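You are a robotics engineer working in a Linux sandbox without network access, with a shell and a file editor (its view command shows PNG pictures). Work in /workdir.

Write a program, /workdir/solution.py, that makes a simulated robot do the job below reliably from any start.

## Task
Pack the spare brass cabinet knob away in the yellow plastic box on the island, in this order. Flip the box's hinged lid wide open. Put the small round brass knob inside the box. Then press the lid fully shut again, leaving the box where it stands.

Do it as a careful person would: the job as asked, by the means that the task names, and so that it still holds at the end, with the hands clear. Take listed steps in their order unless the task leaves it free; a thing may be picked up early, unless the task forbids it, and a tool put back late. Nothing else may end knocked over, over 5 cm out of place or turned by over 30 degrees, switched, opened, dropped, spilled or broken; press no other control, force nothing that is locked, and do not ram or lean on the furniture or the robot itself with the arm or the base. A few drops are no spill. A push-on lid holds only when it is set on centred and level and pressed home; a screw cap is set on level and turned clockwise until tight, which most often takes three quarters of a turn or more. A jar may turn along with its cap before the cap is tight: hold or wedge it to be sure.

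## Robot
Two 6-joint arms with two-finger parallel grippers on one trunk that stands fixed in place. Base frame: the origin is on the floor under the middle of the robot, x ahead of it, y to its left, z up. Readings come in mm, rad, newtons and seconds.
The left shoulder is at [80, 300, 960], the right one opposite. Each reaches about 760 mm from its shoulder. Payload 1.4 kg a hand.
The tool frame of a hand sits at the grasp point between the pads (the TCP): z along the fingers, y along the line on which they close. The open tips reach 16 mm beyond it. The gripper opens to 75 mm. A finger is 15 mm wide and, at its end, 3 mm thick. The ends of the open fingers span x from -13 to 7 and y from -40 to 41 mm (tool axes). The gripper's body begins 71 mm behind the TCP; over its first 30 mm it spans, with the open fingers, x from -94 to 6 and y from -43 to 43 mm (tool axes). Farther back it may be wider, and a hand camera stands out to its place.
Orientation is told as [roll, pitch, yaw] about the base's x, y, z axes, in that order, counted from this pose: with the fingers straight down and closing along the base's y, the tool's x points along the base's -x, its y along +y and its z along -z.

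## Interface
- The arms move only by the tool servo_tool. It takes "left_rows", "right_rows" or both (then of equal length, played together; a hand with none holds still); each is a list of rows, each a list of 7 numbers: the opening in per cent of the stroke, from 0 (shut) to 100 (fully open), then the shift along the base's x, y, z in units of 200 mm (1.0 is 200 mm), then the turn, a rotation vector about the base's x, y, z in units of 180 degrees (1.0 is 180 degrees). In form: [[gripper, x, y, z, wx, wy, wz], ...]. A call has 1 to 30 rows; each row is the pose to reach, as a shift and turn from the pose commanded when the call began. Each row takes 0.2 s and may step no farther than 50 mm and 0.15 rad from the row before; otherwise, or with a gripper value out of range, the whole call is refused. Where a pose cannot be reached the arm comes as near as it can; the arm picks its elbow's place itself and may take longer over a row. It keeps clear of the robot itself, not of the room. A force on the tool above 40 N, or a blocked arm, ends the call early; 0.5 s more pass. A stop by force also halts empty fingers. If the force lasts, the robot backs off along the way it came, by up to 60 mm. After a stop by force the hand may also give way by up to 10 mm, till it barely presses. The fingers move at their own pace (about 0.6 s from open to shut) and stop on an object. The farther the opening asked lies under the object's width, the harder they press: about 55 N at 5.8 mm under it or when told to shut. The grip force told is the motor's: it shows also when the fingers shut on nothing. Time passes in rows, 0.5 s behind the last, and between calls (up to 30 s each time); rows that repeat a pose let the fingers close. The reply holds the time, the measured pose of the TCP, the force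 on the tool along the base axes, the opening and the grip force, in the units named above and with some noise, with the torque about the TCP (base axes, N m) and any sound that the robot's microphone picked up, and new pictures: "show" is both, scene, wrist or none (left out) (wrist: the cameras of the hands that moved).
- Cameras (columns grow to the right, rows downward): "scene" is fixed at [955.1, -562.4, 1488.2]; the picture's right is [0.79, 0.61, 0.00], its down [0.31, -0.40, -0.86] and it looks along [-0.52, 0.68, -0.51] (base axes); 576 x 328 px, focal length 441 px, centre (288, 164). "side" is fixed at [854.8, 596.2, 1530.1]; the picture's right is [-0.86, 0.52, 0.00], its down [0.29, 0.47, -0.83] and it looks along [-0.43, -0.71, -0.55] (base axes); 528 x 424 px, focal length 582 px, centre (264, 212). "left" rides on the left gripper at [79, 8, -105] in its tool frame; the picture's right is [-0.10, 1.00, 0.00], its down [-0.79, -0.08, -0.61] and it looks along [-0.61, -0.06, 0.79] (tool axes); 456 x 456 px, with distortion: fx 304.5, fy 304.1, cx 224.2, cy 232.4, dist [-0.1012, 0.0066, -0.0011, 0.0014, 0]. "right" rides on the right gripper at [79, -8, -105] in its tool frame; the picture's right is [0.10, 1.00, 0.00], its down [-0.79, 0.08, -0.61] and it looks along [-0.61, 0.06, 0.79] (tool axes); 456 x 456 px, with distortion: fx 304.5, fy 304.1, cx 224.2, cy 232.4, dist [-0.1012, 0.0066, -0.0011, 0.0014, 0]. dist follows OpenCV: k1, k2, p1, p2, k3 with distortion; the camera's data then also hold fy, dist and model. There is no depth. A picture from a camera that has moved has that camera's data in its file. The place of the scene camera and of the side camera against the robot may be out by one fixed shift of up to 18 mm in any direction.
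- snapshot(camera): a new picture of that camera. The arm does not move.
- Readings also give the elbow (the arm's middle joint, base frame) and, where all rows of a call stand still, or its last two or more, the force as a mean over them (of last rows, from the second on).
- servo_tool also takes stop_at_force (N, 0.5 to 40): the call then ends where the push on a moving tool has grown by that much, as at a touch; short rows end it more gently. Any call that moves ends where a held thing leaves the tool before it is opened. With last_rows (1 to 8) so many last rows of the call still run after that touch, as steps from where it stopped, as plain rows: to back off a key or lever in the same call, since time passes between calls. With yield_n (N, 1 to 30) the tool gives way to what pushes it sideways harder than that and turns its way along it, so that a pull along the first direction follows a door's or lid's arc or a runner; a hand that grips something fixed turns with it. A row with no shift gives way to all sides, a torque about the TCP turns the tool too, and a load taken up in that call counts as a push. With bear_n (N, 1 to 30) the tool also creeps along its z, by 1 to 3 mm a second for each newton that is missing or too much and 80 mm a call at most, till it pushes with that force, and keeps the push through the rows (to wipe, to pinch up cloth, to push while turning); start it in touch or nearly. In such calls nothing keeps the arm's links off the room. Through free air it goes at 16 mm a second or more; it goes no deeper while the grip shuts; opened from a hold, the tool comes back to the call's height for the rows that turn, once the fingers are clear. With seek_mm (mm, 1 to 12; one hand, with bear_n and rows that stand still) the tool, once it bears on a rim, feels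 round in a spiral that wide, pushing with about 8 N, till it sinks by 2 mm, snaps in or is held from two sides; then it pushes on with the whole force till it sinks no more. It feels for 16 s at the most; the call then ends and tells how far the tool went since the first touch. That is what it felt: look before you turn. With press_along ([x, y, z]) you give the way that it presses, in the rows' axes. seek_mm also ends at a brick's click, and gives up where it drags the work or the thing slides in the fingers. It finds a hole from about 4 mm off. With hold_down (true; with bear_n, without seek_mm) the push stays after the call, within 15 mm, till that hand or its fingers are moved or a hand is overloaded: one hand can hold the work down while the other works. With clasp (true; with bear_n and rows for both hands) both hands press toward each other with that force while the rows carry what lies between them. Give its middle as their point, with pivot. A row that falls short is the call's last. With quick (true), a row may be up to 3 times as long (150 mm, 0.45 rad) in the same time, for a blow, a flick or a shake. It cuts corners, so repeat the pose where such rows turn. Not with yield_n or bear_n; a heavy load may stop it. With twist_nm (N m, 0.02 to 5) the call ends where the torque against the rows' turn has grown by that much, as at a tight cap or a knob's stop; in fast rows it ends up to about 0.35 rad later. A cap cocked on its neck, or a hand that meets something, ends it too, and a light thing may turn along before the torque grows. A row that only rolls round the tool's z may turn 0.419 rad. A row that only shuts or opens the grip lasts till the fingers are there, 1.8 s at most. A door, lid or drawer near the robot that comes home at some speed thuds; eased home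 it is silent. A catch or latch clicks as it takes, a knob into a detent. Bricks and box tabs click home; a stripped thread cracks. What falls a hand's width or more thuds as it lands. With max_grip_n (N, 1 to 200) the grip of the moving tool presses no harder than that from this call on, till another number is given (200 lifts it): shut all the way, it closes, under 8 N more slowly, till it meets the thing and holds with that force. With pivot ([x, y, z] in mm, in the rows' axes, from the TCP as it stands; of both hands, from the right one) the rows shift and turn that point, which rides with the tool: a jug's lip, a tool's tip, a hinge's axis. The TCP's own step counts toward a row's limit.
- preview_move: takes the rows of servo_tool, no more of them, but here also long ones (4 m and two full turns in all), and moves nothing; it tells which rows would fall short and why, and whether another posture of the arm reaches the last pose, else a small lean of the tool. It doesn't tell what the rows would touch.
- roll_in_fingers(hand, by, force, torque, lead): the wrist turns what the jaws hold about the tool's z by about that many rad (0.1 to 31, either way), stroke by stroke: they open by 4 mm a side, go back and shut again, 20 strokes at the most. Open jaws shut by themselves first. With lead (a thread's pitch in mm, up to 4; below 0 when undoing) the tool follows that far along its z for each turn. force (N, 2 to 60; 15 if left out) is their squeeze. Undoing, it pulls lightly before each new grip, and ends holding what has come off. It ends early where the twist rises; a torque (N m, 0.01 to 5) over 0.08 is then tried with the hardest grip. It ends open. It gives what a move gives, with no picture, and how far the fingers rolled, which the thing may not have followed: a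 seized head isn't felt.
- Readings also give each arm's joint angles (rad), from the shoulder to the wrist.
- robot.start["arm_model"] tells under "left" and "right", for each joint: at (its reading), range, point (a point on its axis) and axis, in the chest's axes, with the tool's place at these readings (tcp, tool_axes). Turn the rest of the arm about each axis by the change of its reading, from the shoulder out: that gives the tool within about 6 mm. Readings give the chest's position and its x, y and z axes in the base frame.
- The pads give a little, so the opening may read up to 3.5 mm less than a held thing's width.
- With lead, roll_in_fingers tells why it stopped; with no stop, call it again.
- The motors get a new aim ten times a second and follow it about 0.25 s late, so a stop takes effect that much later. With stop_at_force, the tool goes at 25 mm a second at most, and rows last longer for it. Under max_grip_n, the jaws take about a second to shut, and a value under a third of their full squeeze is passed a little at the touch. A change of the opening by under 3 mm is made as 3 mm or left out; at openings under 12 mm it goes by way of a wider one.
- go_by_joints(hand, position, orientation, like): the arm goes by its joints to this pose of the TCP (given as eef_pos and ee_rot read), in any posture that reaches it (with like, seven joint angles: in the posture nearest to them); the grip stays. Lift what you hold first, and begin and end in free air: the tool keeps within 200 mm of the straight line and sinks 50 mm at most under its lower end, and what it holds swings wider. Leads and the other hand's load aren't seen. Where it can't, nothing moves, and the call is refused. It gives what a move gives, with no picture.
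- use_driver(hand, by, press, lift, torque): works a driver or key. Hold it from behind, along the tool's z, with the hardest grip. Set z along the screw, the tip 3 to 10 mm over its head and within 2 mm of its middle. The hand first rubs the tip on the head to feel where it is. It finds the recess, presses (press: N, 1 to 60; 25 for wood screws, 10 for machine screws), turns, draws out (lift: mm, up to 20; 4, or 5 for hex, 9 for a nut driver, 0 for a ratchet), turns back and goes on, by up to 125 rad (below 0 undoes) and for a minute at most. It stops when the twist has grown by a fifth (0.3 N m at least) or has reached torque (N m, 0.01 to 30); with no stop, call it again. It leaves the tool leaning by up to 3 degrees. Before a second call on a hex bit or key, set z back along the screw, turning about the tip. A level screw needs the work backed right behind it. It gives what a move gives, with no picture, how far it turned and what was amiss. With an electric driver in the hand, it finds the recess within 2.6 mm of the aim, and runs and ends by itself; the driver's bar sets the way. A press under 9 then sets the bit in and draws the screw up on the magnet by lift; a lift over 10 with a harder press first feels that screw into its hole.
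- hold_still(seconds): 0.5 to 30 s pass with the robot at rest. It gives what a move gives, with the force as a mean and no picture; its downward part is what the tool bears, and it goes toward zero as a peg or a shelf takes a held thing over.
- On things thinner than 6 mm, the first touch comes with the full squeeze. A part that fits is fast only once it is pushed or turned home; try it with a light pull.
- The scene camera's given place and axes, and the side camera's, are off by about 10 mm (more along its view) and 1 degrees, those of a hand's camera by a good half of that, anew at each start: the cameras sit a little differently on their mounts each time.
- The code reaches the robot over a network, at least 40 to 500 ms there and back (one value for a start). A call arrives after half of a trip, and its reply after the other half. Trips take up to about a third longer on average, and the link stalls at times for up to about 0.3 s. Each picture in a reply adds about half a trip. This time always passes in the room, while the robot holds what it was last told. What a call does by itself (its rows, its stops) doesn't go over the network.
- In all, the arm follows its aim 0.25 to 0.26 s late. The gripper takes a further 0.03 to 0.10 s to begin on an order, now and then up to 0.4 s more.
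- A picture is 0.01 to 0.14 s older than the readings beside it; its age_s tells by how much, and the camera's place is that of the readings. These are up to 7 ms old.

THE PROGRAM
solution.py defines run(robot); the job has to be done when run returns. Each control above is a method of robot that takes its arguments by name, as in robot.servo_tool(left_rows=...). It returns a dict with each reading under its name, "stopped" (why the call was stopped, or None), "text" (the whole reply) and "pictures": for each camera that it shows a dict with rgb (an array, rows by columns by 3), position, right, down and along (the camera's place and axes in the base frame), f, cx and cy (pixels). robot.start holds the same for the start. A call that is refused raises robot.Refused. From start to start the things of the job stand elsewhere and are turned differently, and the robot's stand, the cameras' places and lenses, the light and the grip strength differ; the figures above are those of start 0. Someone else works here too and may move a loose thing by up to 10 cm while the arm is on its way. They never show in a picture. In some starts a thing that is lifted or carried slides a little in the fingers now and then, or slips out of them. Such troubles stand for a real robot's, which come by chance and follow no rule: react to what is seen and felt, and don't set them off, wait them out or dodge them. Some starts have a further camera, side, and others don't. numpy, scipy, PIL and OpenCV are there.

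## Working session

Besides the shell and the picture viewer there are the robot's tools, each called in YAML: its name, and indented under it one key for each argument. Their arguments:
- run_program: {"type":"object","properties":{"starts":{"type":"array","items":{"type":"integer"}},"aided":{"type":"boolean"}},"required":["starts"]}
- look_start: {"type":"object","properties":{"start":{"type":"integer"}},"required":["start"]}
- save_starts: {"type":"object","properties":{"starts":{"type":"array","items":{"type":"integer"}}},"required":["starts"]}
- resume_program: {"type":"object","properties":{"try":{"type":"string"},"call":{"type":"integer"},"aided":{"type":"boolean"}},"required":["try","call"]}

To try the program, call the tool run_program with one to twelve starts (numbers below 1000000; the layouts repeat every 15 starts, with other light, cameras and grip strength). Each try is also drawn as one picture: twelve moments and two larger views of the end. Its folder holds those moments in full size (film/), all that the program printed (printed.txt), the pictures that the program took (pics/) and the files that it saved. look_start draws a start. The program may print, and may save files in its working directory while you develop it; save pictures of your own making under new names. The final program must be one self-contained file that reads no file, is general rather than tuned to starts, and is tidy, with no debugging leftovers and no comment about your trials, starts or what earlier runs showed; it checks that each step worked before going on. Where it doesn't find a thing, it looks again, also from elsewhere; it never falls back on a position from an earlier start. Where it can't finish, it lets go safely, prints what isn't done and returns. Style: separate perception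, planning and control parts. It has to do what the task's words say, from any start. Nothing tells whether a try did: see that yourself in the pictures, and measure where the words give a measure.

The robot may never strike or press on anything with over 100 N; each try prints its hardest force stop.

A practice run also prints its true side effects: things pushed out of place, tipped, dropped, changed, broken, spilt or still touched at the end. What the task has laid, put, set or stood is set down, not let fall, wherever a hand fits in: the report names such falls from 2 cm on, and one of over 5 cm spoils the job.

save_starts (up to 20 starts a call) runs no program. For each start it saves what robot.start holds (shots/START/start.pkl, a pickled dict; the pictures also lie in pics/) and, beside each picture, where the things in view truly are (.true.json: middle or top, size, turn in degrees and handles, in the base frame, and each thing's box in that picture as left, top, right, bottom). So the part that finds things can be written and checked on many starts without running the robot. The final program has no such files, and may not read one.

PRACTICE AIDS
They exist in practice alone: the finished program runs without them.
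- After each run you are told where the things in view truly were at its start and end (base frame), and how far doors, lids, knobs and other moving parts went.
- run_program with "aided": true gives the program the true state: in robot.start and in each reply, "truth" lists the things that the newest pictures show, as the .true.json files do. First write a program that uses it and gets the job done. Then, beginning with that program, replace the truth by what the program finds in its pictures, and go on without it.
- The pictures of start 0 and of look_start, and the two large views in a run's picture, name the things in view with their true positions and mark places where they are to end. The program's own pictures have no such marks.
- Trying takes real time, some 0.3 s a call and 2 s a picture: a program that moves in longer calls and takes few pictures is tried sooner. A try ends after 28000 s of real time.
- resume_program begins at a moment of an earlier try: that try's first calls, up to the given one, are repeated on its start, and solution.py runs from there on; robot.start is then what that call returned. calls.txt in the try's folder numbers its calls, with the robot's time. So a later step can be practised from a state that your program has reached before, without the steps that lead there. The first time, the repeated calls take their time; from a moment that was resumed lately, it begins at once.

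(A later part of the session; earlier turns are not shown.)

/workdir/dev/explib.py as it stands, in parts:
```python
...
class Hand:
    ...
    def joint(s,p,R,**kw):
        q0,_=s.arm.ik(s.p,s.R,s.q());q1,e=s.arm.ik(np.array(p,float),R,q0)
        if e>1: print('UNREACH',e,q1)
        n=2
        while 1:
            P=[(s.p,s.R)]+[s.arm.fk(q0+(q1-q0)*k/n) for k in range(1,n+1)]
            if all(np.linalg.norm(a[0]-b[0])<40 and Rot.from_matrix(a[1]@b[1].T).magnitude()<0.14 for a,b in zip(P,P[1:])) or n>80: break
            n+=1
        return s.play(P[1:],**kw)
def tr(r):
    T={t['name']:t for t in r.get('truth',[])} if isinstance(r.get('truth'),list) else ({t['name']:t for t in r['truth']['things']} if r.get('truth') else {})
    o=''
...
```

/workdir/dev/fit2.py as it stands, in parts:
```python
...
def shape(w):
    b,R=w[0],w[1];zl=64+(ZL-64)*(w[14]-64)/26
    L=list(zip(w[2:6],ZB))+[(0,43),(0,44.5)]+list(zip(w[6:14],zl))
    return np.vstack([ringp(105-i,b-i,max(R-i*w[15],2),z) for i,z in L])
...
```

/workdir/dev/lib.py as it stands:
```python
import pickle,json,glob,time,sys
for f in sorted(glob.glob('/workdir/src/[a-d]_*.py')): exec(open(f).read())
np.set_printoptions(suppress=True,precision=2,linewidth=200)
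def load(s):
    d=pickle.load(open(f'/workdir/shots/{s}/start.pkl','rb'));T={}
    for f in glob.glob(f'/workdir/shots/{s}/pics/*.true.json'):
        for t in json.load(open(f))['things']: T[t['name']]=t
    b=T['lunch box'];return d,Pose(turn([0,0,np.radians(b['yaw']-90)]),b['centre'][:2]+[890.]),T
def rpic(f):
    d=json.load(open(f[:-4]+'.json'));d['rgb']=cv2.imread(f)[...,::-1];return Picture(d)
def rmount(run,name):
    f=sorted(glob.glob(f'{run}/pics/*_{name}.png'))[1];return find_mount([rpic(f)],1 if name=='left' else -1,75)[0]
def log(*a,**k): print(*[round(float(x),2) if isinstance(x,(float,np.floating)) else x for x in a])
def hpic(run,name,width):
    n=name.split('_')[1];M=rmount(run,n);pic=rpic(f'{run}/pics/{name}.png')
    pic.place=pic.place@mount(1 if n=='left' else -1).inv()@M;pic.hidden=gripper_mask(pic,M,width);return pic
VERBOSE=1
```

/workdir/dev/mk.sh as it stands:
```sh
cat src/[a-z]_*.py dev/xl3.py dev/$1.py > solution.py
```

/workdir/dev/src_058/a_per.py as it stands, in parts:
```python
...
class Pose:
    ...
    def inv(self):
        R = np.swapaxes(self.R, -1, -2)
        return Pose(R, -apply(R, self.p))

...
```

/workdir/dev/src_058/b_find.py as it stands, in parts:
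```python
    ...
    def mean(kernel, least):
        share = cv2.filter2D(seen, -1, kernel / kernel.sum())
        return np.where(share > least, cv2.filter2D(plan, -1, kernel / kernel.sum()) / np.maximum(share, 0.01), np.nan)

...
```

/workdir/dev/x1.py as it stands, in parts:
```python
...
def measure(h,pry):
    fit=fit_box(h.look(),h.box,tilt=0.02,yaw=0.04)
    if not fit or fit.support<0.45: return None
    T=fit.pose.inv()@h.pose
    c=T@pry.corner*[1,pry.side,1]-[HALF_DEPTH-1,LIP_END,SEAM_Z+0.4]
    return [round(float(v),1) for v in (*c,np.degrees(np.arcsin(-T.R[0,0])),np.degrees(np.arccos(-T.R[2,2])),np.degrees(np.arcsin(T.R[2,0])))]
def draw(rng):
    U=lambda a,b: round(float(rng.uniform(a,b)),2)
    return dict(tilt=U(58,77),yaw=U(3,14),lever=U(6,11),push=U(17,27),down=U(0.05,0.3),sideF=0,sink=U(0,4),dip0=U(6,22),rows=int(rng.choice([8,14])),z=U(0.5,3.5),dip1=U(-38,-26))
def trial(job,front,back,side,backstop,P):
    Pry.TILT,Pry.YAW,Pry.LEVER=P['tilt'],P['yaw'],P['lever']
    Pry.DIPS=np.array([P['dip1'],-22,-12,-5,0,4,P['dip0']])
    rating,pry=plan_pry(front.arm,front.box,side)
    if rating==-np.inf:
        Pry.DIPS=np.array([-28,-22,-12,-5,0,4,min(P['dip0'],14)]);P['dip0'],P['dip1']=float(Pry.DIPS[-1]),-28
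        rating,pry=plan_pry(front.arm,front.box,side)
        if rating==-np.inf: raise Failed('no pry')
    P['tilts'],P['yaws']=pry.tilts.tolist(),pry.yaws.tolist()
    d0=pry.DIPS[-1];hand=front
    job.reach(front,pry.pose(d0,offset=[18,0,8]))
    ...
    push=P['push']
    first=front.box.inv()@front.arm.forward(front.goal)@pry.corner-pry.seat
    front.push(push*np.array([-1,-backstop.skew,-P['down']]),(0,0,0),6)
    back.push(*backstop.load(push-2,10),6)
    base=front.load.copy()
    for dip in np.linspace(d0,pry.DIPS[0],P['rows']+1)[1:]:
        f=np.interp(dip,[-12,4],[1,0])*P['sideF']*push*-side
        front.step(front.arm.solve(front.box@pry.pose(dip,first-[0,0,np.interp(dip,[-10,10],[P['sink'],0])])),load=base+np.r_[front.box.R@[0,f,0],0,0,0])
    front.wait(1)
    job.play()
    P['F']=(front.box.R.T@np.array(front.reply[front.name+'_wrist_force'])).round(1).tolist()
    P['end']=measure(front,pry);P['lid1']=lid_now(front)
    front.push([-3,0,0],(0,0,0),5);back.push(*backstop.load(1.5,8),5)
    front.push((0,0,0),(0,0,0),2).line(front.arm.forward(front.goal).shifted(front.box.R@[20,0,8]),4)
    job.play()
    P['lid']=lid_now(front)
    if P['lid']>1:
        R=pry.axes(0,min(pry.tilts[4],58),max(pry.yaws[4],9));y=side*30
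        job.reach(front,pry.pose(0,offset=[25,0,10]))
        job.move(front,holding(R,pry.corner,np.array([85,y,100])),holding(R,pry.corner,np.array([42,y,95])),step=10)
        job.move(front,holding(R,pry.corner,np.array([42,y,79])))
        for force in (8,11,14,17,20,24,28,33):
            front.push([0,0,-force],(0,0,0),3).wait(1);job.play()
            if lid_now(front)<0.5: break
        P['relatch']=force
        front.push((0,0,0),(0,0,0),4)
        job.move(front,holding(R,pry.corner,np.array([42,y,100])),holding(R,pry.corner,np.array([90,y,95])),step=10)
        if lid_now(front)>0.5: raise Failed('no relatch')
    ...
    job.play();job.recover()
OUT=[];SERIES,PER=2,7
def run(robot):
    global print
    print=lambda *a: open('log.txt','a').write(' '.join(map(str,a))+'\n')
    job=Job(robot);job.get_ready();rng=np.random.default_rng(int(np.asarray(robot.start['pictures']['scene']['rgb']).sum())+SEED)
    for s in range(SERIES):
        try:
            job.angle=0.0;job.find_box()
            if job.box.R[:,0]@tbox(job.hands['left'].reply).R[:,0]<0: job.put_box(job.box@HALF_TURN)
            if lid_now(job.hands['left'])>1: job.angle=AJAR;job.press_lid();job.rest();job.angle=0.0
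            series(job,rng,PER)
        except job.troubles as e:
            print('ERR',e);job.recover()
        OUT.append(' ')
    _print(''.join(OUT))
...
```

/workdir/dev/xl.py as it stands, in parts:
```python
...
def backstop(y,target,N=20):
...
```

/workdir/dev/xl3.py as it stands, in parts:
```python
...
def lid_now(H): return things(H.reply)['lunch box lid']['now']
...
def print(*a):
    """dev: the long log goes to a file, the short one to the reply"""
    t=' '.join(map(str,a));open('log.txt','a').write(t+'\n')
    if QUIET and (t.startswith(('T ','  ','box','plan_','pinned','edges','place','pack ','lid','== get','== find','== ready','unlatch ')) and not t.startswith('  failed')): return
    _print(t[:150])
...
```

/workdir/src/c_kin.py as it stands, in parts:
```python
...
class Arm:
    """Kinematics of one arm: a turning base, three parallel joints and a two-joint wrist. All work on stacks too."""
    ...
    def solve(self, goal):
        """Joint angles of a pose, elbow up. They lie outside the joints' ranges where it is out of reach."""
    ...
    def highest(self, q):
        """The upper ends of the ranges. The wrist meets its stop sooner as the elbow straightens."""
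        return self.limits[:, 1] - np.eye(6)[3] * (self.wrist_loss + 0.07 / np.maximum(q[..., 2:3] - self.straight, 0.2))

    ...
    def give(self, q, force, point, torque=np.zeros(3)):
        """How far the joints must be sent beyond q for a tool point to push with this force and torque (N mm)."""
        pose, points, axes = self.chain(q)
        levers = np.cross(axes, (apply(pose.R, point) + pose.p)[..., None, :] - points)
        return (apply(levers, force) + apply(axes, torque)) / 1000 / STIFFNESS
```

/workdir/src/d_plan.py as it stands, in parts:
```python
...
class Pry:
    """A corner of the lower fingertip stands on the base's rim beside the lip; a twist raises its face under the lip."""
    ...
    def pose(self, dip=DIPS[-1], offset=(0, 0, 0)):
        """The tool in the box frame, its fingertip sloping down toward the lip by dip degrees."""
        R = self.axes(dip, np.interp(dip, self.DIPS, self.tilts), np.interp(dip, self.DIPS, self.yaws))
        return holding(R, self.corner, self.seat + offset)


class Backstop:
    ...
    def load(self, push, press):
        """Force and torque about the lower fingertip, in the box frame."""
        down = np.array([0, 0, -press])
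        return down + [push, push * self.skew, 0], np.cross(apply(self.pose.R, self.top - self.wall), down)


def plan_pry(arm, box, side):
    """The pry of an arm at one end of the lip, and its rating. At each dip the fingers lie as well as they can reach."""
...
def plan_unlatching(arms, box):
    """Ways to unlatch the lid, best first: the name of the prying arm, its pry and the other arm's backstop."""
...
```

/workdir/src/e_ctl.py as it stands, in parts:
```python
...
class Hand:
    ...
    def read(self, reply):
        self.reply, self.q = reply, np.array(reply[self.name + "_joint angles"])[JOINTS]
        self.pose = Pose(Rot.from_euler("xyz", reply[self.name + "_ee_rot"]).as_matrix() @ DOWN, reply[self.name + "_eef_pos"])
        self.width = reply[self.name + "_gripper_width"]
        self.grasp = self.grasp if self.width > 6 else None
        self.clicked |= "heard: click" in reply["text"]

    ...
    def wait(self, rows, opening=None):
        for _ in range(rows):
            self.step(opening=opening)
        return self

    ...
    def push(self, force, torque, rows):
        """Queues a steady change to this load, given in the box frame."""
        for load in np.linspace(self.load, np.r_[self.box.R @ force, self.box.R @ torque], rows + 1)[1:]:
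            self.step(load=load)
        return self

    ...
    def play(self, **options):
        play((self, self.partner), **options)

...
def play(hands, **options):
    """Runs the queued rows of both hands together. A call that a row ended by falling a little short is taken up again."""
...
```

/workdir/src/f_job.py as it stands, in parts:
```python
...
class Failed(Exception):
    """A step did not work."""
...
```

```bash
cd /workdir && for s in 30 28 16 20 19 23 26; do echo "== $s"; grep -h ERR runs/063_start$s/log.txt | cut -c1-210; done; tail -n 8 runs/063_start30/trace.txt | cut -c1-200
```

```text
== 30
ERR stopped in row 15 (right hand): the arm was blocked (hand on something outside); the commanded pose is now the measured one
ERR stopped in row 9 (left hand): the force on the tool passed its limit at 40 N (the readings are from after the stop); the commanded pose is now the measured one
== 28
ERR stopped in row 21 (right hand): the arm was blocked (hand on something outside); the commanded pose is now the measured one
ERR stopped in row 15 (right hand): the arm was blocked (hand on something outside); the commanded pose is now the measured one
== 16
ERR stopped in row 4 (right hand): the arm was blocked (hand on something outside); the commanded pose is now the measured one
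ERR stopped in row 8 (left hand): the force on the tool passed its limit at 40 N (the readings are from after the stop); the commanded pose is now the measured one
== 20
ERR stopped in row 13 (left hand): the held thing left the tool; the commanded pose is now the measured one
ERR stopped in row 11 (left hand): the held thing left the tool; the commanded pose is now the measured one
== 19
ERR stopped in row 9 (left hand): the force on the tool passed its limit at 40 N (the readings are from after the stop); the commanded pose is now the measured one
ERR stopped in row 17 (right hand): the force on the tool passed its limit at 40 N (the readings are from after the stop); the commanded pose is now the measured one
== 23
ERR no relatch
ERR stopped in row 9 (right hand): the force on the tool passed its limit at 40 N (the readings are from after the stop); the commanded pose is now the measured one
== 26
ERR stopped in row 1 (right hand): the held thing left the tool; the commanded pose is now the measured one
ERR stopped in row 9 (left hand): the force on the tool passed its limit at 40 N (the readings are from after the stop); the commanded pose is now the measured one
66.4 r n18 cmd-pose [ 6.8 -3.   5. ] goal-pose [12.1 -1.1  5.2] qc-q [  7  -8  -9 -24  11 -36] F [1.1 0.7 0.5] q [-0.21, -0.03, 1.66, 1.3, 1.57, 0.04]  |box -8,3,1 -2d lid 2.6
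71.0 l n9 cmd-pose [-1.7 -0.4  3.8] goal-pose [ 1.3  0.9 -1.3] qc-q [  4  -8 -10   7   1  -1] F [-1.3  2.1 -4.4] q [0.41, -0.2, 1.51, 1.4, 1.56, -0.0]  |box -8,3,1 -2d lid 2.6
75.3 l n10 cmd-pose [ 1.5  0.9 -2.4] goal-pose [-3.1  1.1 -2.5] qc-q [-5  1  6 -9 -6 -4] F [ 0.6 -0.5  1. ] q [0.3, 0.32, 1.34, 0.78, 1.43, -0.17]  |box -8,3,1 -2d lid 2.6
80.6 l n16 cmd-pose [ 1.1  1.  -2. ] goal-pose [-0.1 -0.1  1. ] qc-q [ -3  16 -24  20  -4  -3] F [-11.    4.6  -4.6] q [0.44, 0.61, 1.0, 0.85, 2.0, 0.48]  |box -8,3,1 -2d lid 2.6
82.7 l n7 cmd-pose [0.4 1.1 6.1] goal-pose [ 0.5 -0.6  3.9] qc-q [ -4 -16   6  -7  -5  -5] F [ 0.7 -1.1  1.3] q [0.44, 0.6, 1.13, 0.74, 2.0, 0.48]  |box -8,3,1 -2d lid 2.5
85.3 l n17 cmd-pose [ 2.   0.9 11.4] goal-pose [ 2.1 -0.8  9.2] qc-q [ -2 -16 -10  -2   8  -2] F [-2.9  1.4 -1.2] q [0.44, 0.6, 1.15, 0.74, 1.98, 0.47]  |box -8,2,1 -2d lid -0.0
87.6 l n8 cmd-pose [ 2.  -0.9 13.1] goal-pose [3.2 0.  4.3] qc-q [  5 -20  -6 -12  14   5] F [ 0.1  1.6 -2.3] q [0.48, 0.53, 1.08, 0.9, 2.0, 0.5]  |box -8,2,0 -2d lid -0.0
91.2 l n13 cmd-pose [ 0.9 -0.9  4.9] goal-pose [ 5.7 -0.2  5.1] qc-q [ -2  -8 -10   3 -10   5] F [-1.1 -0.8 -1.8] q [-0.2, -0.03, 1.66, 1.27, 1.58, 0.0]  |box -8,2,0 -2d lid -0.0
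```

```bash
cd /workdir && python3 - <<'EOF'
s=open('dev/x1.py').read()
i=s.index("    return dict(tilt");j=s.index("\n",i)
s=s[:i]+"    return dict(tilt=U(52,70),yaw=U(3,14),lever=U(3,8),push=U(16,25),down=U(0.05,0.28),sideF=0,sink=U(0,4),dip0=U(12,24),rows=int(rng.choice([8,14])),z=U(0.5,3.5),dip1=U(-38,-28))"+s[j:]
s=s.replace("""    front.wait(1)
    job.play()
    P['F']=(front.box.R.T@np.array(front.reply[front.name+'_wrist_force'])).round(1).tolist()
    P['end']=measure(front,pry);P['lid1']=lid_now(front)
    front.push([-3,0,0],(0,0,0),5);back.push(*backstop.load(1.5,8),5)
""","""    front.wait(1);back.wait(len(front.rows)-len(back.rows))
    front.push([-3,0,0],(0,0,0),6);back.push(*backstop.load(1.5,8),6)
    try: job.play()
    finally: P['lid1']=lid_now(front)
    P['end']=measure(front,pry)
""")
s=s.replace("""            front.push([0,0,-force],(0,0,0),3).wait(1);job.play()""","""            front.push([0,0,-force],(0,0,0),5).wait(1).push([0,0,-3],(0,0,0),3);job.play()""").replace("(8,11,14,17,20,24,28,33)","(9,13,18,24,30)")
s=s.replace("""    for s in range(SERIES):
        try:""","""    for s in range(8):
        if len(''.join(OUT).replace(' ',''))>=TRIALS: break
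        try:""").replace("SERIES,PER=2,7","TRIALS,PER=10,6")
open('dev/x1.py','w').write(s)
EOF
sh dev/mk.sh x1
```

```text
(no output)
```

run_program:
  starts: [18,19,23,26,27,21,30,16]
  aided: true

```text
start 18: the program ran to its end; ended at 358 s after 177 calls; force stops 0; side effects: none; picture: runs/064_start18/film.png
truly, at the start (base frame, mm): lunch box lid middle [493.0, 148.0, 957.0], turned to -0.0 degrees (shut 0.0, open 105.0); brass cabinet knob middle [545.0, -100.0, 903.0], turned 18.0 degrees; lunch box middle [493.0, 145.0, 911.0], turned 173.0 degrees; shelf edge with loose banding middle [710.0, 350.0, 899.0], turned 90.0 degrees; undrilled drawer front middle [740.0, -320.0, 899.0], turned 88.0 degrees
truly, at the end (base frame, mm): lunch box lid middle [472.0, 156.0, 957.0], turned to -0.0 degrees (shut 0.0, open 105.0); brass cabinet knob middle [545.0, -100.0, 903.0], turned 18.0 degrees; lunch box middle [471.0, 153.0, 912.0], turned 151.0 degrees; shelf edge with loose banding middle [710.0, 350.0, 899.0], turned 90.0 degrees; undrilled drawer front middle [740.0, -320.0, 899.0], turned 88.0 degrees
truly, parts that move: lunch box lid turns from 0 (shut) to 105 (open) degrees: -0 at the start, -0 to 5.2 on the way, -0 at the end
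..x.x.

start 19: the program ran to its end; ended at 568 s after 306 calls; force stops 0; side effects: none; picture: runs/064_start19/film.png
truly, at the start (base frame, mm): lunch box lid middle [440.0, -27.0, 957.0], turned to -0.0 degrees (shut 0.0, open 105.0); brass cabinet knob middle [570.0, -206.0, 903.0], turned 2.0 degrees; lunch box middle [440.0, -30.0, 911.0], turned 170.0 degrees; shelf edge with loose banding middle [710.0, 350.0, 899.0], turned 90.0 degrees; undrilled drawer front middle [740.0, -320.0, 899.0], turned 88.0 degrees
truly, at the end (base frame, mm): lunch box lid middle [442.0, -38.0, 957.0], turned to -0.0 degrees (shut 0.0, open 105.0); brass cabinet knob middle [570.0, -206.0, 903.0], turned 2.0 degrees; lunch box middle [440.0, -40.0, 911.0], turned 150.0 degrees; shelf edge with loose banding middle [710.0, 350.0, 899.0], turned 90.0 degrees; undrilled drawer front middle [740.0, -320.0, 899.0], turned 88.0 degrees
truly, parts that move: lunch box lid turns from 0 (shut) to 105 (open) degrees: -0 at the start, -0 to 7.5 on the way, -0 at the end
x...x. ......

start 23: the program ran to its end; ended at 789 s after 427 calls; force stops 1, the hardest at 40 N; side effects: lunch box was pushed out of place; picture: runs/064_start23/film.png
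truly, at the start (base frame, mm): lunch box lid middle [455.0, -11.0, 957.0], turned to -0.0 degrees (shut 0.0, open 105.0); brass cabinet knob middle [513.0, -233.0, 903.0], turned 25.0 degrees; lunch box middle [454.0, -8.0, 911.0], turned 21.0 degrees; shelf edge with loose banding middle [710.0, 350.0, 899.0], turned 90.0 degrees; undrilled drawer front middle [740.0, -320.0, 899.0], turned 88.0 degrees
truly, at the end (base frame, mm): lunch box lid middle [416.0, -127.0, 960.0], turned to 2.6 degrees (shut 0.0, open 105.0); brass cabinet knob middle [513.0, -233.0, 903.0], turned 25.0 degrees; lunch box middle [416.0, -125.0, 912.0], turned -8.0 degrees; shelf edge with loose banding middle [710.0, 350.0, 899.0], turned 90.0 degrees; undrilled drawer front middle [740.0, -320.0, 899.0], turned 88.0 degrees
truly, parts that move: lunch box lid turns from 0 (shut) to 105 (open) degrees: -0 at the start, -0 to 37.4 on the way, 2.6 at the end
xE xxE E  xx.xxE

start 26: the program ran to its end; ended at 548 s after 256 calls; force stops 0; side effects: none; picture: runs/064_start26/film.png
truly, at the start (base frame, mm): lunch box lid middle [517.0, -65.0, 957.0], turned to -0.0 degrees (shut 0.0, open 105.0); brass cabinet knob middle [567.0, -279.0, 903.0], turned -124.0 degrees; lunch box middle [516.0, -68.0, 911.0], turned 165.0 degrees; shelf edge with loose banding middle [710.0, 350.0, 899.0], turned 90.0 degrees; undrilled drawer front middle [740.0, -320.0, 899.0], turned 88.0 degrees
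truly, at the end (base frame, mm): lunch box lid middle [522.0, -67.0, 957.0], turned to -0.0 degrees (shut 0.0, open 105.0); brass cabinet knob middle [567.0, -279.0, 903.0], turned -124.0 degrees; lunch box middle [521.0, -70.0, 912.0], turned 165.0 degrees; shelf edge with loose banding middle [710.0, 350.0, 899.0], turned 90.0 degrees; undrilled drawer front middle [740.0, -320.0, 899.0], turned 88.0 degrees
truly, parts that move: lunch box lid turns from 0 (shut) to 105 (open) degrees: -0 at the start, -0 to 3 on the way, -0 at the end
xE .E ......

start 27: the program ran to its end; ended at 509 s after 271 calls; force stops 1, the hardest at 40 N; side effects: none; picture: runs/064_start27/film.png
truly, at the start (base frame, mm): lunch box lid middle [519.0, -78.0, 957.0], turned to -0.0 degrees (shut 0.0, open 105.0); brass cabinet knob middle [451.0, -317.0, 903.0], turned 156.0 degrees; lunch box middle [519.0, -75.0, 911.0], turned 9.0 degrees; shelf edge with loose banding middle [710.0, 300.0, 899.0], turned 90.0 degrees; undrilled drawer front middle [740.0, -370.0, 899.0], turned 88.0 degrees
truly, at the end (base frame, mm): lunch box lid middle [521.0, -80.0, 957.0], turned to -0.0 degrees (shut 0.0, open 105.0); brass cabinet knob middle [451.0, -317.0, 903.0], turned 156.0 degrees; lunch box middle [520.0, -77.0, 912.0], turned 14.0 degrees; shelf edge with loose banding middle [710.0, 300.0, 899.0], turned 90.0 degrees; undrilled drawer front middle [740.0, -370.0, 899.0], turned 88.0 degrees
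truly, parts that move: lunch box lid turns from 0 (shut) to 105 (open) degrees: -0 at the start, -0 to 2.6 on the way, -0 at the end
xE .E x....x

start 21: the program ran to its end; ended at 617 s after 286 calls; force stops 0; side effects: none; picture: runs/064_start21/film.png
truly, at the start (base frame, mm): lunch box lid middle [514.0, 68.0, 957.0], turned to -0.0 degrees (shut 0.0, open 105.0); brass cabinet knob middle [486.0, -128.0, 903.0], turned 54.0 degrees; lunch box middle [515.0, 65.0, 911.0], turned -163.0 degrees; shelf edge with loose banding middle [710.0, 300.0, 899.0], turned 90.0 degrees; undrilled drawer front middle [740.0, -370.0, 899.0], turned 88.0 degrees
truly, at the end (base frame, mm): lunch box lid middle [509.0, 78.0, 957.0], turned to -0.0 degrees (shut 0.0, open 105.0); brass cabinet knob middle [486.0, -128.0, 903.0], turned 54.0 degrees; lunch box middle [509.0, 76.0, 912.0], turned -168.0 degrees; shelf edge with loose banding middle [710.0, 300.0, 899.0], turned 90.0 degrees; undrilled drawer front middle [740.0, -370.0, 899.0], turned 88.0 degrees
truly, parts that move: lunch box lid turns from 0 (shut) to 105 (open) degrees: -0 at the start, -0 to 6.1 on the way, -0 at the end
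xxxxxx xxxxxx

start 30: the program ran to its end; ended at 572 s after 302 calls; force stops 0; side effects: none; picture: runs/064_start30/film.png
truly, at the start (base frame, mm): lunch box lid middle [599.0, 82.0, 957.0], turned to -0.0 degrees (shut 0.0, open 105.0); brass cabinet knob middle [683.0, -89.0, 903.0], turned 7.0 degrees; lunch box middle [601.0, 80.0, 911.0], turned -143.0 degrees; shelf edge with loose banding middle [810.0, 350.0, 899.0], turned 90.0 degrees; undrilled drawer front middle [840.0, -320.0, 899.0], turned 88.0 degrees
truly, at the end (base frame, mm): lunch box lid middle [583.0, 96.0, 957.0], turned to -0.0 degrees (shut 0.0, open 105.0); brass cabinet knob middle [683.0, -89.0, 903.0], turned 7.0 degrees; lunch box middle [584.0, 94.0, 912.0], turned -146.0 degrees
truly, parts that move: lunch box lid turns from 0 (shut) to 105 (open) degrees: -0 at the start, -0 to 6 on the way, -0 at the end
xxxxxx xxxxxx

start 16: the program ran to its end; ended at 585 s after 286 calls; force stops 1, the hardest at 40 N; side effects: lunch box tipped; lunch box was pushed out of place; picture: runs/064_start16/film.png
truly, at the start (base frame, mm): lunch box lid middle [487.0, 127.0, 957.0], turned to -0.0 degrees (shut 0.0, open 105.0); brass cabinet knob middle [563.0, -275.0, 903.0], turned 121.0 degrees; lunch box middle [489.0, 128.0, 911.0], turned -68.0 degrees; shelf edge with loose banding middle [710.0, 350.0, 899.0], turned 90.0 degrees; undrilled drawer front middle [740.0, -320.0, 899.0], turned 88.0 degrees
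truly, at the end (base frame, mm): brass cabinet knob middle [563.0, -275.0, 903.0], turned 121.0 degrees; shelf edge with loose banding middle [710.0, 350.0, 899.0], turned 90.0 degrees; undrilled drawer front middle [740.0, -320.0, 899.0], turned 88.0 degrees
truly, parts that move: lunch box lid turns from 0 (shut) to 105 (open) degrees: -0 at the start, -0 to 41.2 on the way, -0 at the end
xE  xxxE
```

```bash
cd /workdir && python3 dev/tv.py 064; grep -h ERR runs/064*/log.txt | cut -c1-90 | sed 's/row [0-9]*//' | sort | uniq -c
```

```text
16 r-1 t67 y9 p25 d0.1 k0 n8 e-28 0 5 0 6 76 14 >  L 20.5 no relatch
16 r+1 t55 y8 p23 d0.1 k1 n8 e-30 1 6 2 9 54 21 >  L 38.5 no relatch
18 l+1 t66 y10 p17 d0.1 k1 n14 e-36 0 7 2 23 62 15 > 1 6 -6 7 74 -36 L 0.0 
18 l+1 t64 y10 p20 d0.2 k1 n14 e-34 0 5 1 23 65 15 > -1 10 -9 2 69 -32 L -0.0 
18 l+1 t60 y9 p20 d0.1 k3 n8 e-38 1 5 1 24 61 15 > -0 11 -5 4 70 -37 L -0.0 
18 l+1 t54 y9 p19 d0.2 k2 n14 e-37 1 -19 -5 27 58 6 > -0 -15 -10 14 67 -35 L -0.0 
19 l+1 t68 y12 p19 d0.3 k1 n8 e-34 0 5 1 13 66 21 > -2 20 -18 11 78 -30 L -0.0 
19 l+1 t54 y8 p24 d0.2 k3 n14 e-35 -0 12 5 14 54 15 > -1 14 10 10 64 -36 L -0.0 
19 l+1 t67 y14 p19 d0.1 k3 n8 e-31 0 8 1 14 64 12 > -1 18 -16 13 75 -27 L -0.0 
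19 l+1 t55 y12 p17 d0.2 k2 n14 e-37 0 2 -3 19 54 11 > 1 17 2 17 68 -36 L -0.0 
19 l+1 t55 y9 p24 d0.2 k3 n14 e-31 1 5 2 30 59 18 > -0 6 -9 7 63 -30 L 0.0 
19 l+1 t62 y12 p20 d0.1 k2 n14 e-32 1 6 1 26 61 13 > -0 6 -8 5 68 -31 L 0.0 
19 l+1 t55 y12 p25 d0.1 k0 n14 e-31 1 5 1 29 60 17 > -0 6 -8 10 64 -29 L -0.0 
19 l+1 t68 y14 p22 d0.3 k0 n14 e-29 1 6 -1 23 70 14 > 0 9 -10 10 74 -27 L -0.0 
19 l+1 t58 y10 p18 d0.1 k3 n14 e-38 1 7 2 26 61 13 > 0 11 -6 9 69 -36 L -0.0 
19 l+1 t62 y10 p17 d0.1 k1 n8 e-37 1 5 -1 26 66 21 > 0 9 -8 10 72 -35 L -0.0 
23 r-1 t58 y14 p22 d0.1 k3 n14 e-35 1 4 1 14 57 17 >  L 12.8 no relatch
23 r-1 t55 y12 p24 d0.1 k2 n14 e-34 2 4 2 12 53 15 >  L 25.9 no relatch
23 r-1 t58 y6 p22 d0.2 k3 n14 e-35 7 4 13 10 56 13 > -1 11 9 7 65 -36 L -0.0 
26 l+1 t62 y8 p24 d0.1 k1 n14 e-29  >  L None the wrist is at its stop
26 l+1 t55 y14 p17 d0.2 k2 n14 e-35 1 5 1 30 63 13 > -0 8 -9 8 64 -33 L -0.0 
26 l+1 t56 y12 p18 d0.1 k2 n14 e-33 -2 14 -25 30 58 20 >  L None the wrist is at its stop
26 l+1 t67 y14 p22 d0.2 k2 n8 e-32 0 6 2 26 69 16 > -0 4 -9 2 66 -31 L -0.0 
26 l+1 t66 y12 p16 d0.1 k3 n8 e-29 0 6 2 23 72 16 > 2 6 -5 6 72 -27 L 0.0 
26 l+1 t67 y10 p20 d0.1 k4 n14 e-37 0 7 2 18 75 14 > 2 6 -7 3 73 -37 L -0.0 
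26 l+1 t52 y9 p17 d0.1 k1 n8 e-37 0 6 2 27 58 17 > -0 8 -11 5 63 -35 L 0.0 
26 l+1 t58 y10 p17 d0.2 k0 n8 e-33 1 8 1 23 65 20 > 1 11 -1 10 69 -33 L -0.0 
26 l+1 t56 y4 p20 d0.1 k2 n14 e-29 0 3 -1 19 60 11 > -1 6 -14 3 61 -28 L -0.0 
27 r-1 t61 y10 p24 d0.1 k3 n8 e-29 -0 9 -6 20 58 18 >  L None the wrist is at its stop
27 r-1 t67 y6 p23 d0.2 k0 n8 e-33 -1 10 3 20 64 13 > 0 12 -0 9 74 -32 L -0.0 
27 r-1 t61 y4 p17 d0.2 k3 n14 e-38 -0 8 -2 19 61 12 >  L None the wrist is at its stop
27 r-1 t62 y8 p21 d0.2 k0 n8 e-34 0 4 2 23 62 14 > -1 5 -11 8 70 -33 L -0.0 
27 r-1 t66 y9 p24 d0.2 k2 n14 e-29 0 7 0 22 65 13 > -1 4 -10 5 72 -29 L -0.0 
27 r-1 t64 y9 p23 d0.2 k3 n8 e-35 0 6 3 23 68 19 > -1 8 -9 3 72 -34 L -0.0 
27 r-1 t64 y10 p21 d0.2 k4 n14 e-35 -0 8 2 20 66 14 > 0 11 -0 11 75 -33 L -0.0 
76 0.6447368421052632
tilt 53.9:63% 57.7:74% 62.7:74% 66.8:47%
yaw 5.7:74% 9.2:53% 11.3:58% 13.2:74%
push 17.2:58% 19.2:63% 21.5:68% 23.6:68%
down 0.1:79% 0.1:63% 0.2:53% 0.2:63%
sink 0.4:63% 1.4:58% 2.3:79% 3.4:58%
rows 8.0:58% 8.7:79% 14.0:63% 14.0:58%
dip0 13.3:68% 15.5:32% 19.1:74% 22.4:84%
dip1 -36.5:53% -34.3:58% -32.1:68% -29.3:79%
y 3.0:47% 5.7:63% 6.9:74% 8.6:74%
z -0.8:68% 0.9:79% 1.6:63% 3.4:47%
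yaw0 8.1:95% 12.4:89% 18.0:47% 25.8:26%
      5 ERR no relatch
      1 ERR out of reach, approached as far as the arm can:  (row 1: the arm would meet the r
      7 ERR reach
      1 ERR stopped in  (left hand): the force on the tool passed its limit at 40 N (the rea
      1 ERR stopped in  (left hand): the held thing left the tool; the commanded pose is now 
      1 ERR stopped in  (right hand): the force on the tool passed its limit at 40 N (the rea
      4 ERR the box is not to be seen
      4 ERR the wrist is at its stop
```

```bash
cd /workdir && cat > dev/s17.py <<'EOF'
exec(open('/workdir/dev/lib.py').read())
Pry.TILT,Pry.YAW,Pry.LEVER=60.,8.,7.;Pry.DIPS=np.array([-32.0,-24,-12,0,7,14,20])
for s in (3,11,12):
    d,box,T=load(s);arms={n:Arm(d,n) for n in('left','right')}
    r,name,pry,b=plan_unlatching(arms,box)[0];arm=arms[name]
    if s==3: print(arm.limits.T)
    for k,dip in list(enumerate(pry.DIPS))[::2]:
        q=arm.solve(box@pry.pose(dip));g=arm.give(q,box.R@[-21,0,-3],pry.corner)
        print(s,dip,pry.tilts[k],pry.yaws[k],q,g,'hi %.2f'%arm.highest(q)[3])
EOF
python3 dev/s17.py; grep ' l n2[0-9]' runs/064_start18/trace.txt | cut -c1-190 | head -3;  grep -B3 -m1 ' l n2[0-9].*q \[0.[3-9]' runs/064_start18/trace.txt | cut -c1-190
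```

```text
[[-2.58 -1.54  0.49 -1.54  0.03 -2.06]
 [ 3.02  2.06  3.05  1.51  3.11  2.06]]
3 -32.0 59.5 9.0 [-0.17  0.38  1.75  0.69  0.39 -0.25] [ 0.11  0.02  0.03  0.12 -0.22  0.06] hi 1.46
3 -12.0 59.5 9.0 [-0.14  0.62  1.34  1.17  0.49 -0.22] [ 0.11  0.02  0.02  0.1  -0.22  0.05] hi 1.44
3 7.0 59.5 16.5 [-0.14  0.75  1.15  1.31  0.56  0.06] [ 0.11  0.02  0.02  0.09 -0.21  0.06] hi 1.43
3 20.0 67.0 22.5 [-0.17  0.79  1.15  1.3   0.51  0.25] [ 0.11  0.02  0.02  0.08 -0.17  0.05] hi 1.43
11 -32.0 59.5 9.0 [0.32 0.55 1.6  0.12 0.59 0.37] [ 0.13  0.02  0.01  0.01 -0.2   0.06] hi 1.45
11 -12.0 59.5 9.0 [0.31 0.79 1.11 0.71 0.58 0.39] [ 0.13  0.02  0.01 -0.01 -0.19  0.05] hi 1.43
11 7.0 61.0 13.5 [0.3  1.06 0.61 1.13 0.57 0.53] [ 0.13  0.02  0.01 -0.02 -0.17  0.05] hi 1.32
11 20.0 70.0 16.5 [0.27 1.1  0.65 1.06 0.45 0.73] [ 0.13  0.02  0.01 -0.01 -0.11  0.04] hi 1.34
12 -32.0 59.5 9.0 [0.   0.43 1.72 0.38 0.45 0.06] [ 0.12  0.02  0.02  0.08 -0.22  0.06] hi 1.46
12 -12.0 59.5 9.0 [0.02 0.67 1.27 0.96 0.5  0.05] [ 0.12  0.02  0.02  0.06 -0.22  0.05] hi 1.44
12 7.0 64.0 13.5 [0.   0.89 0.95 1.26 0.48 0.18] [ 0.12  0.02  0.02  0.04 -0.18  0.05] hi 1.41
12 20.0 65.5 21.0 [-0.    0.9   0.94  1.24  0.53  0.44] [ 0.12  0.02  0.02  0.04 -0.17  0.05] hi 1.41
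65.3 l n27 cmd-pose [-3.6 -8.6 16.7] goal-pose [ 1.  -1.4  9.7] qc-q [ 10 -14  -7  37 -58   0] F [-2.6 -1.8 -2.7] q [-0.2, 0.56, 1.56, 1.07, 0.28, -0.66]  |box -1,4,1 -2d lid 0.0
93.8 l n27 cmd-pose [ 0.4 -8.2 19.7] goal-pose [ 4.4 -0.4 12.2] qc-q [  4 -18  -6  18 -76   9] F [-1.1 -0.7 -3.8] q [-0.18, 0.6, 1.44, 1.25, 0.38, -0.74]  |box -2,6,1 -2d lid -0.0
119.5 l n27 cmd-pose [-6.9 -8.3  8.7] goal-pose [0.2 0.2 1.7] qc-q [  8  -6   4  25 -48  19] F [-1.1 -0.2 -1. ] q [-0.18, 0.41, 1.7, 0.77, 0.43, -0.24]  |box -3,6,0 -3d lid 2.5
```

```bash
cd /workdir && cat > dev/tl.py <<'EOF'
import sys,json,glob,numpy as np
A=[]
for f in sorted(sum((glob.glob(f'/workdir/runs/{r}*/trials.jsonl') for r in sys.argv[1:]),[])):
    for l in open(f):
        P=json.loads(l);P['run']=f.split('/')[-2];A.append(P)
D=[P for P in A if 'lid1' in P and P.get('land') and 2<P['land'][1]<12.5 and -3<P['land'][2]<5 and P['sideF']<0.1 and P['land'][3]>17]
ok=np.array([max(P['lid1'],P.get('lid',0))>1 for P in D]);print(len(D),ok.mean())
V=dict(tilt=lambda P:P['tilts'][2],yaw=lambda P:P['yaws'][2],push=lambda P:P['push'],down=lambda P:P['down'],sink=lambda P:P['sink'],rows=lambda P:P['rows'],dip0=lambda P:P['land'][5],y=lambda P:P['land'][1],y2=lambda P:(P['land'][1]-7)**2,z=lambda P:P['land'][2],yaw0=lambda P:P['land'][3])
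X=np.array([[f(P) for f in V.values()] for P in D],float);m,s=X.mean(0),X.std(0);Z=np.c_[(X-m)/s,np.ones(len(D))];w=np.zeros(Z.shape[1])
for _ in range(50):
    p=1/(1+np.exp(-Z@w));H=Z.T@(Z*(p*(1-p))[:,None])+0.5*np.eye(len(w));w+=np.linalg.solve(H,Z.T@(ok-p)-0.5*w)
for k,a,b,c,e in zip(V,m,s,w,np.sqrt(np.diag(np.linalg.inv(H)))): print(k,'%.1f±%.1f  w %.2f ± %.2f'%(a,b,c,e))
for P,o in sorted(zip(D,ok),key=lambda t:(t[0]['run'][4:],t[0]['push'])):
    if o: print(P['run'][9:],f"t{P['tilts'][2]:.0f} y{P['yaws'][2]:.0f} p{P['push']:.0f} d{P['down']:.2f} k{P['sink']:.0f} n{P['rows']}",' '.join('%.0f'%v for v in P['land']),P.get('F',''),P.get('relatch'))
EOF
python3 dev/tl.py 062 063 064
```

```text
65 0.4153846153846154
tilt 61.5±7.2  w -1.00 ± 0.50
yaw 11.6±2.9  w 1.00 ± 0.58
push 22.1±3.4  w 1.34 ± 0.43
down 0.2±0.1  w -0.12 ± 0.36
sink 2.0±1.3  w 0.03 ± 0.33
rows 11.5±3.2  w -0.08 ± 0.34
dip0 16.1±4.3  w 1.03 ± 0.46
y 7.2±1.9  w -0.38 ± 0.51
y2 3.5±4.7  w -1.41 ± 0.56
z 1.4±1.3  w -0.23 ± 0.37
yaw0 24.1±4.4  w -1.60 ± 0.64
18 t67 y15 p17 d0.20 k1 n8 0 7 2 26 63 17 [12.2, -3.9, 1.1] 8
18 t56 y12 p20 d0.07 k2 n14 0 6 2 30 56 19  9
18 t68 y14 p20 d0.20 k1 n14 0 7 2 23 65 14 [16.1, -4.3, 2.2] 8
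18 t64 y12 p21 d0.07 k2 n14 0 7 1 23 61 17 [12.5, -2.9, -1.3] 8
18 t58 y8 p21 d0.28 k2 n8 0 7 1 21 55 13 [17.2, -5.9, 3.7] 8
18 t58 y12 p22 d0.21 k4 n14 0 7 1 26 57 17  9
18 t66 y9 p23 d0.10 k2 n16 -0 8 2 21 62 25 [17.3, -4.9, 0.2] 8
18 t64 y14 p25 d0.27 k5 n8 0 7 2 22 62 25 [15.1, -3.6, 3.1] 8
18 t64 y14 p25 d0.13 k3 n8 0 7 0 22 62 7 [18.6, -3.9, 2.0] 8
18 t67 y12 p26 d0.13 k2 n8 0 7 2 23 70 19 [20.6, -5.7, 1.5] 8
18 t66 y14 p26 d0.10 k3 n8 0 7 2 24 61 13 [20.8, -4.4, -0.1] 8
18 t44 y12 p30 d0.23 k1 n8 1 6 2 30 46 17 [15.4, -1.2, 2.8] None
19 t64 y14 p25 d0.17 k1 n8 1 7 1 28 59 23 [18.5, -2.5, 2.0] 33
19 t48 y16 p28 d0.19 k4 n16 1 5 3 33 52 21 [23.0, -5.4, 4.0] 24
19 t60 y18 p30 d0.00 k1 n8 1 7 2 33 58 14 [26.4, -6.2, 0.6] 33
23 t58 y8 p21 d0.28 k2 n8 1 6 2 19 59 13 [16.3, 3.2, 2.1] 33
23 t61 y12 p21 d0.21 k1 n14 -0 8 3 23 59 20  18
23 t67 y12 p23 d0.22 k1 n14 -0 10 2 20 63 18 [19.5, 4.7, 3.2] 33
23 t62 y15 p25 d0.27 k5 n8 1 5 1 34 56 23 [18.5, 1.8, 4.7] 17
23 t54 y6 p25 d0.12 k3 n8 0 7 0 20 58 12  30
23 t44 y12 p30 d0.23 k1 n8 1 5 -0 34 50 17 [24.4, 6.2, 2.6] None
26 t55 y14 p24 d0.28 k2 n16 0 6 -2 18 57 28 [19.6, -6.7, 4.3] 11
26 t62 y10 p29 d0.20 k1 n8 1 7 2 19 63 21 [26.7, -4.5, 3.2] 17
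27 t55 y10 p19 d0.12 k5 n16 -0 10 -1 20 56 18 [16.9, 0.2, 4.6] 11
27 t66 y12 p20 d0.14 k0 n14 0 5 3 25 64 18  9
27 t72 y14 p26 d0.11 k3 n14 -0 8 2 22 68 9 [17.2, 3.0, 3.9] None
27 t46 y6 p27 d0.29 k2 n16 -0 8 0 22 49 17 [22.3, 2.8, 8.7] 8
```

```bash
cd /workdir && cat > dev/td.py <<'EOF'
import sys,json,glob,re,numpy as np
R=[]
for f in sorted(sum((glob.glob(f'/workdir/runs/{r}*/trials.jsonl') for r in sys.argv[1:]),[])):
    prev=np.zeros(3)
    for l in open(f):
        P=json.loads(l);m=re.search(r'box (-?\d+),(-?\d+),-?\d+ (-?\d+)d',P['box'])
        if not m: continue
        v=np.array(m.groups(),float);d=v-prev;prev=v
        if P.get('land') and 'tilts' in P and (P['k']>0 or abs(v-d).sum()==0) and (max(P.get('lid1') or 0,P.get('lid',0))>1 or 'err' in P):
            R.append((np.hypot(*d[:2]),abs(d[2]),P,f.split('/')[-2]))
print(len(R))
for a,b,P,r in sorted(R,key=lambda t:t[2]['tilts'][2]):
    if a>12 or b>7: print(r[1:3],r[9:],'%.0f mm %.0f deg'%(a,b),f"t{P['tilts'][2]:.0f} y{P['yaws'][2]:.0f} p{P['push']:.0f} d{P['down']:.2f} s{P['sideF']:.1f} k{P['sink']:.0f} n{P['rows']} e{P['dip1']:.0f} sk{P['skew']}",' '.join('%.0f'%v for v in P['land']),P.get('lid1'),P.get('err','')[:14])
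for lo,hi in((40,52),(52,58),(58,63),(63,80)):
  for p0,p1 in((15,21),(21,25),(25,31)):
    S=[(a>12 or b>7) for a,b,P,r in R if lo<=P['tilts'][2]<hi and p0<=P['push']<p1];print(lo,p0,sum(S),len(S),end=' | ')
  print()
EOF
python3 dev/td.py 062 063 064
```

```text
92
62 18 38 mm 9 deg t44 y12 p30 d0.23 s-0.1 k1 n8 e-36 sk0 1 6 2 30 46 17 9.7 stopped in row
62 21 64 mm 22 deg t44 y14 p27 d0.02 s0.1 k5 n16 e-36 sk0 3 7 3 14 43 21 9.4 
62 18 8 mm 17 deg t50 y8 p23 d0.17 s-0.0 k2 n16 e-36 sk0 2 -23 -7 25 54 6 None stopped in row
62 19 11 mm 22 deg t52 y10 p28 d0.09 s-0.0 k4 n8 e-36 sk0 2 7 -0 11 51 16 40.7 
62 18 13 mm 10 deg t55 y16 p30 d0.26 s0.2 k0 n8 e-36 sk0 0 9 2 24 54 23 4.8 
64 16 61 mm 1 deg t55 y8 p23 d0.12 s0.0 k1 n8 e-30 sk0 1 6 2 9 54 21 38.5 no relatch
64 18 8 mm 8 deg t56 y12 p20 d0.07 s0.0 k2 n14 e-37 sk0 0 6 2 30 56 19 5.2 
64 23 23 mm 3 deg t58 y14 p22 d0.12 s0.0 k3 n14 e-35 sk0 1 4 1 14 57 17 12.8 no relatch
63 20 19 mm 6 deg t62 y4 p26 d0.10 s0.0 k3 n14 e-32 sk0 -0 11 1 2 71 13 5.6 stopped in row
64 26 16 mm 8 deg t64 y3 p23 d0.13 s0.0 k1 n14 e-28 sk0 1 7 2 16 69 19 3.0 
63 21 40 mm 11 deg t67 y9 p22 d0.08 s0.0 k4 n8 e-29 sk0 0 9 3 10 65 21 None stopped in row
64 16 48 mm 2 deg t67 y9 p25 d0.09 s0.0 k0 n8 e-28 sk0 0 5 0 6 76 14 20.5 no relatch
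63 16 13 mm 5 deg t74 y12 p23 d0.10 s0.0 k4 n8 e-34 sk0 -0 9 2 7 77 14 2.5 stopped in row
40 15 0 0 | 40 21 1 2 | 40 25 2 4 | 
52 15 1 11 | 52 21 1 8 | 52 25 2 4 | 
58 15 0 13 | 58 21 1 13 | 58 25 1 4 | 
63 15 0 13 | 63 21 4 12 | 63 25 0 8 | 
```

```bash
cd /workdir && python3 - <<'EOF'
s=open('dev/x1.py').read()
i=s.index("    return dict(tilt");j=s.index("\n",i)
s=s[:i]+"    return dict(tilt=U(52,66),yaw=U(8,28),lever=U(5,8),push=U(18,26),down=U(0.1,0.3),sideF=U(-0.02,0.08),sink=U(0,4),dip0=U(16,28),rows=int(rng.choice([8,14])),z=U(0.5,3),dip1=-34)"+s[j:]
i=s.index("    Pry.DIPS=np.array([P['dip1']");j=s.index("    P['tilts']")
s=s[:i]+"""    while 1:
        Pry.DIPS=np.array([P['dip1'],-22,-12,-4,3,9,P['dip0']])
        rating,pry=plan_pry(front.arm,front.box,side)
        if rating>-np.inf and pry.yaws[-1]<max(30,P['yaw']): break
        P['dip0']-=3
        if P['dip0']<10: raise Failed('no pry')
"""+s[j:]
s=s.replace("TRIALS,PER=10,6","TRIALS,PER=12,7").replace("SEED=1","SEED=2")
open('dev/x1.py','w').write(s)
EOF
sh dev/mk.sh x1
```

```text
(no output)
```

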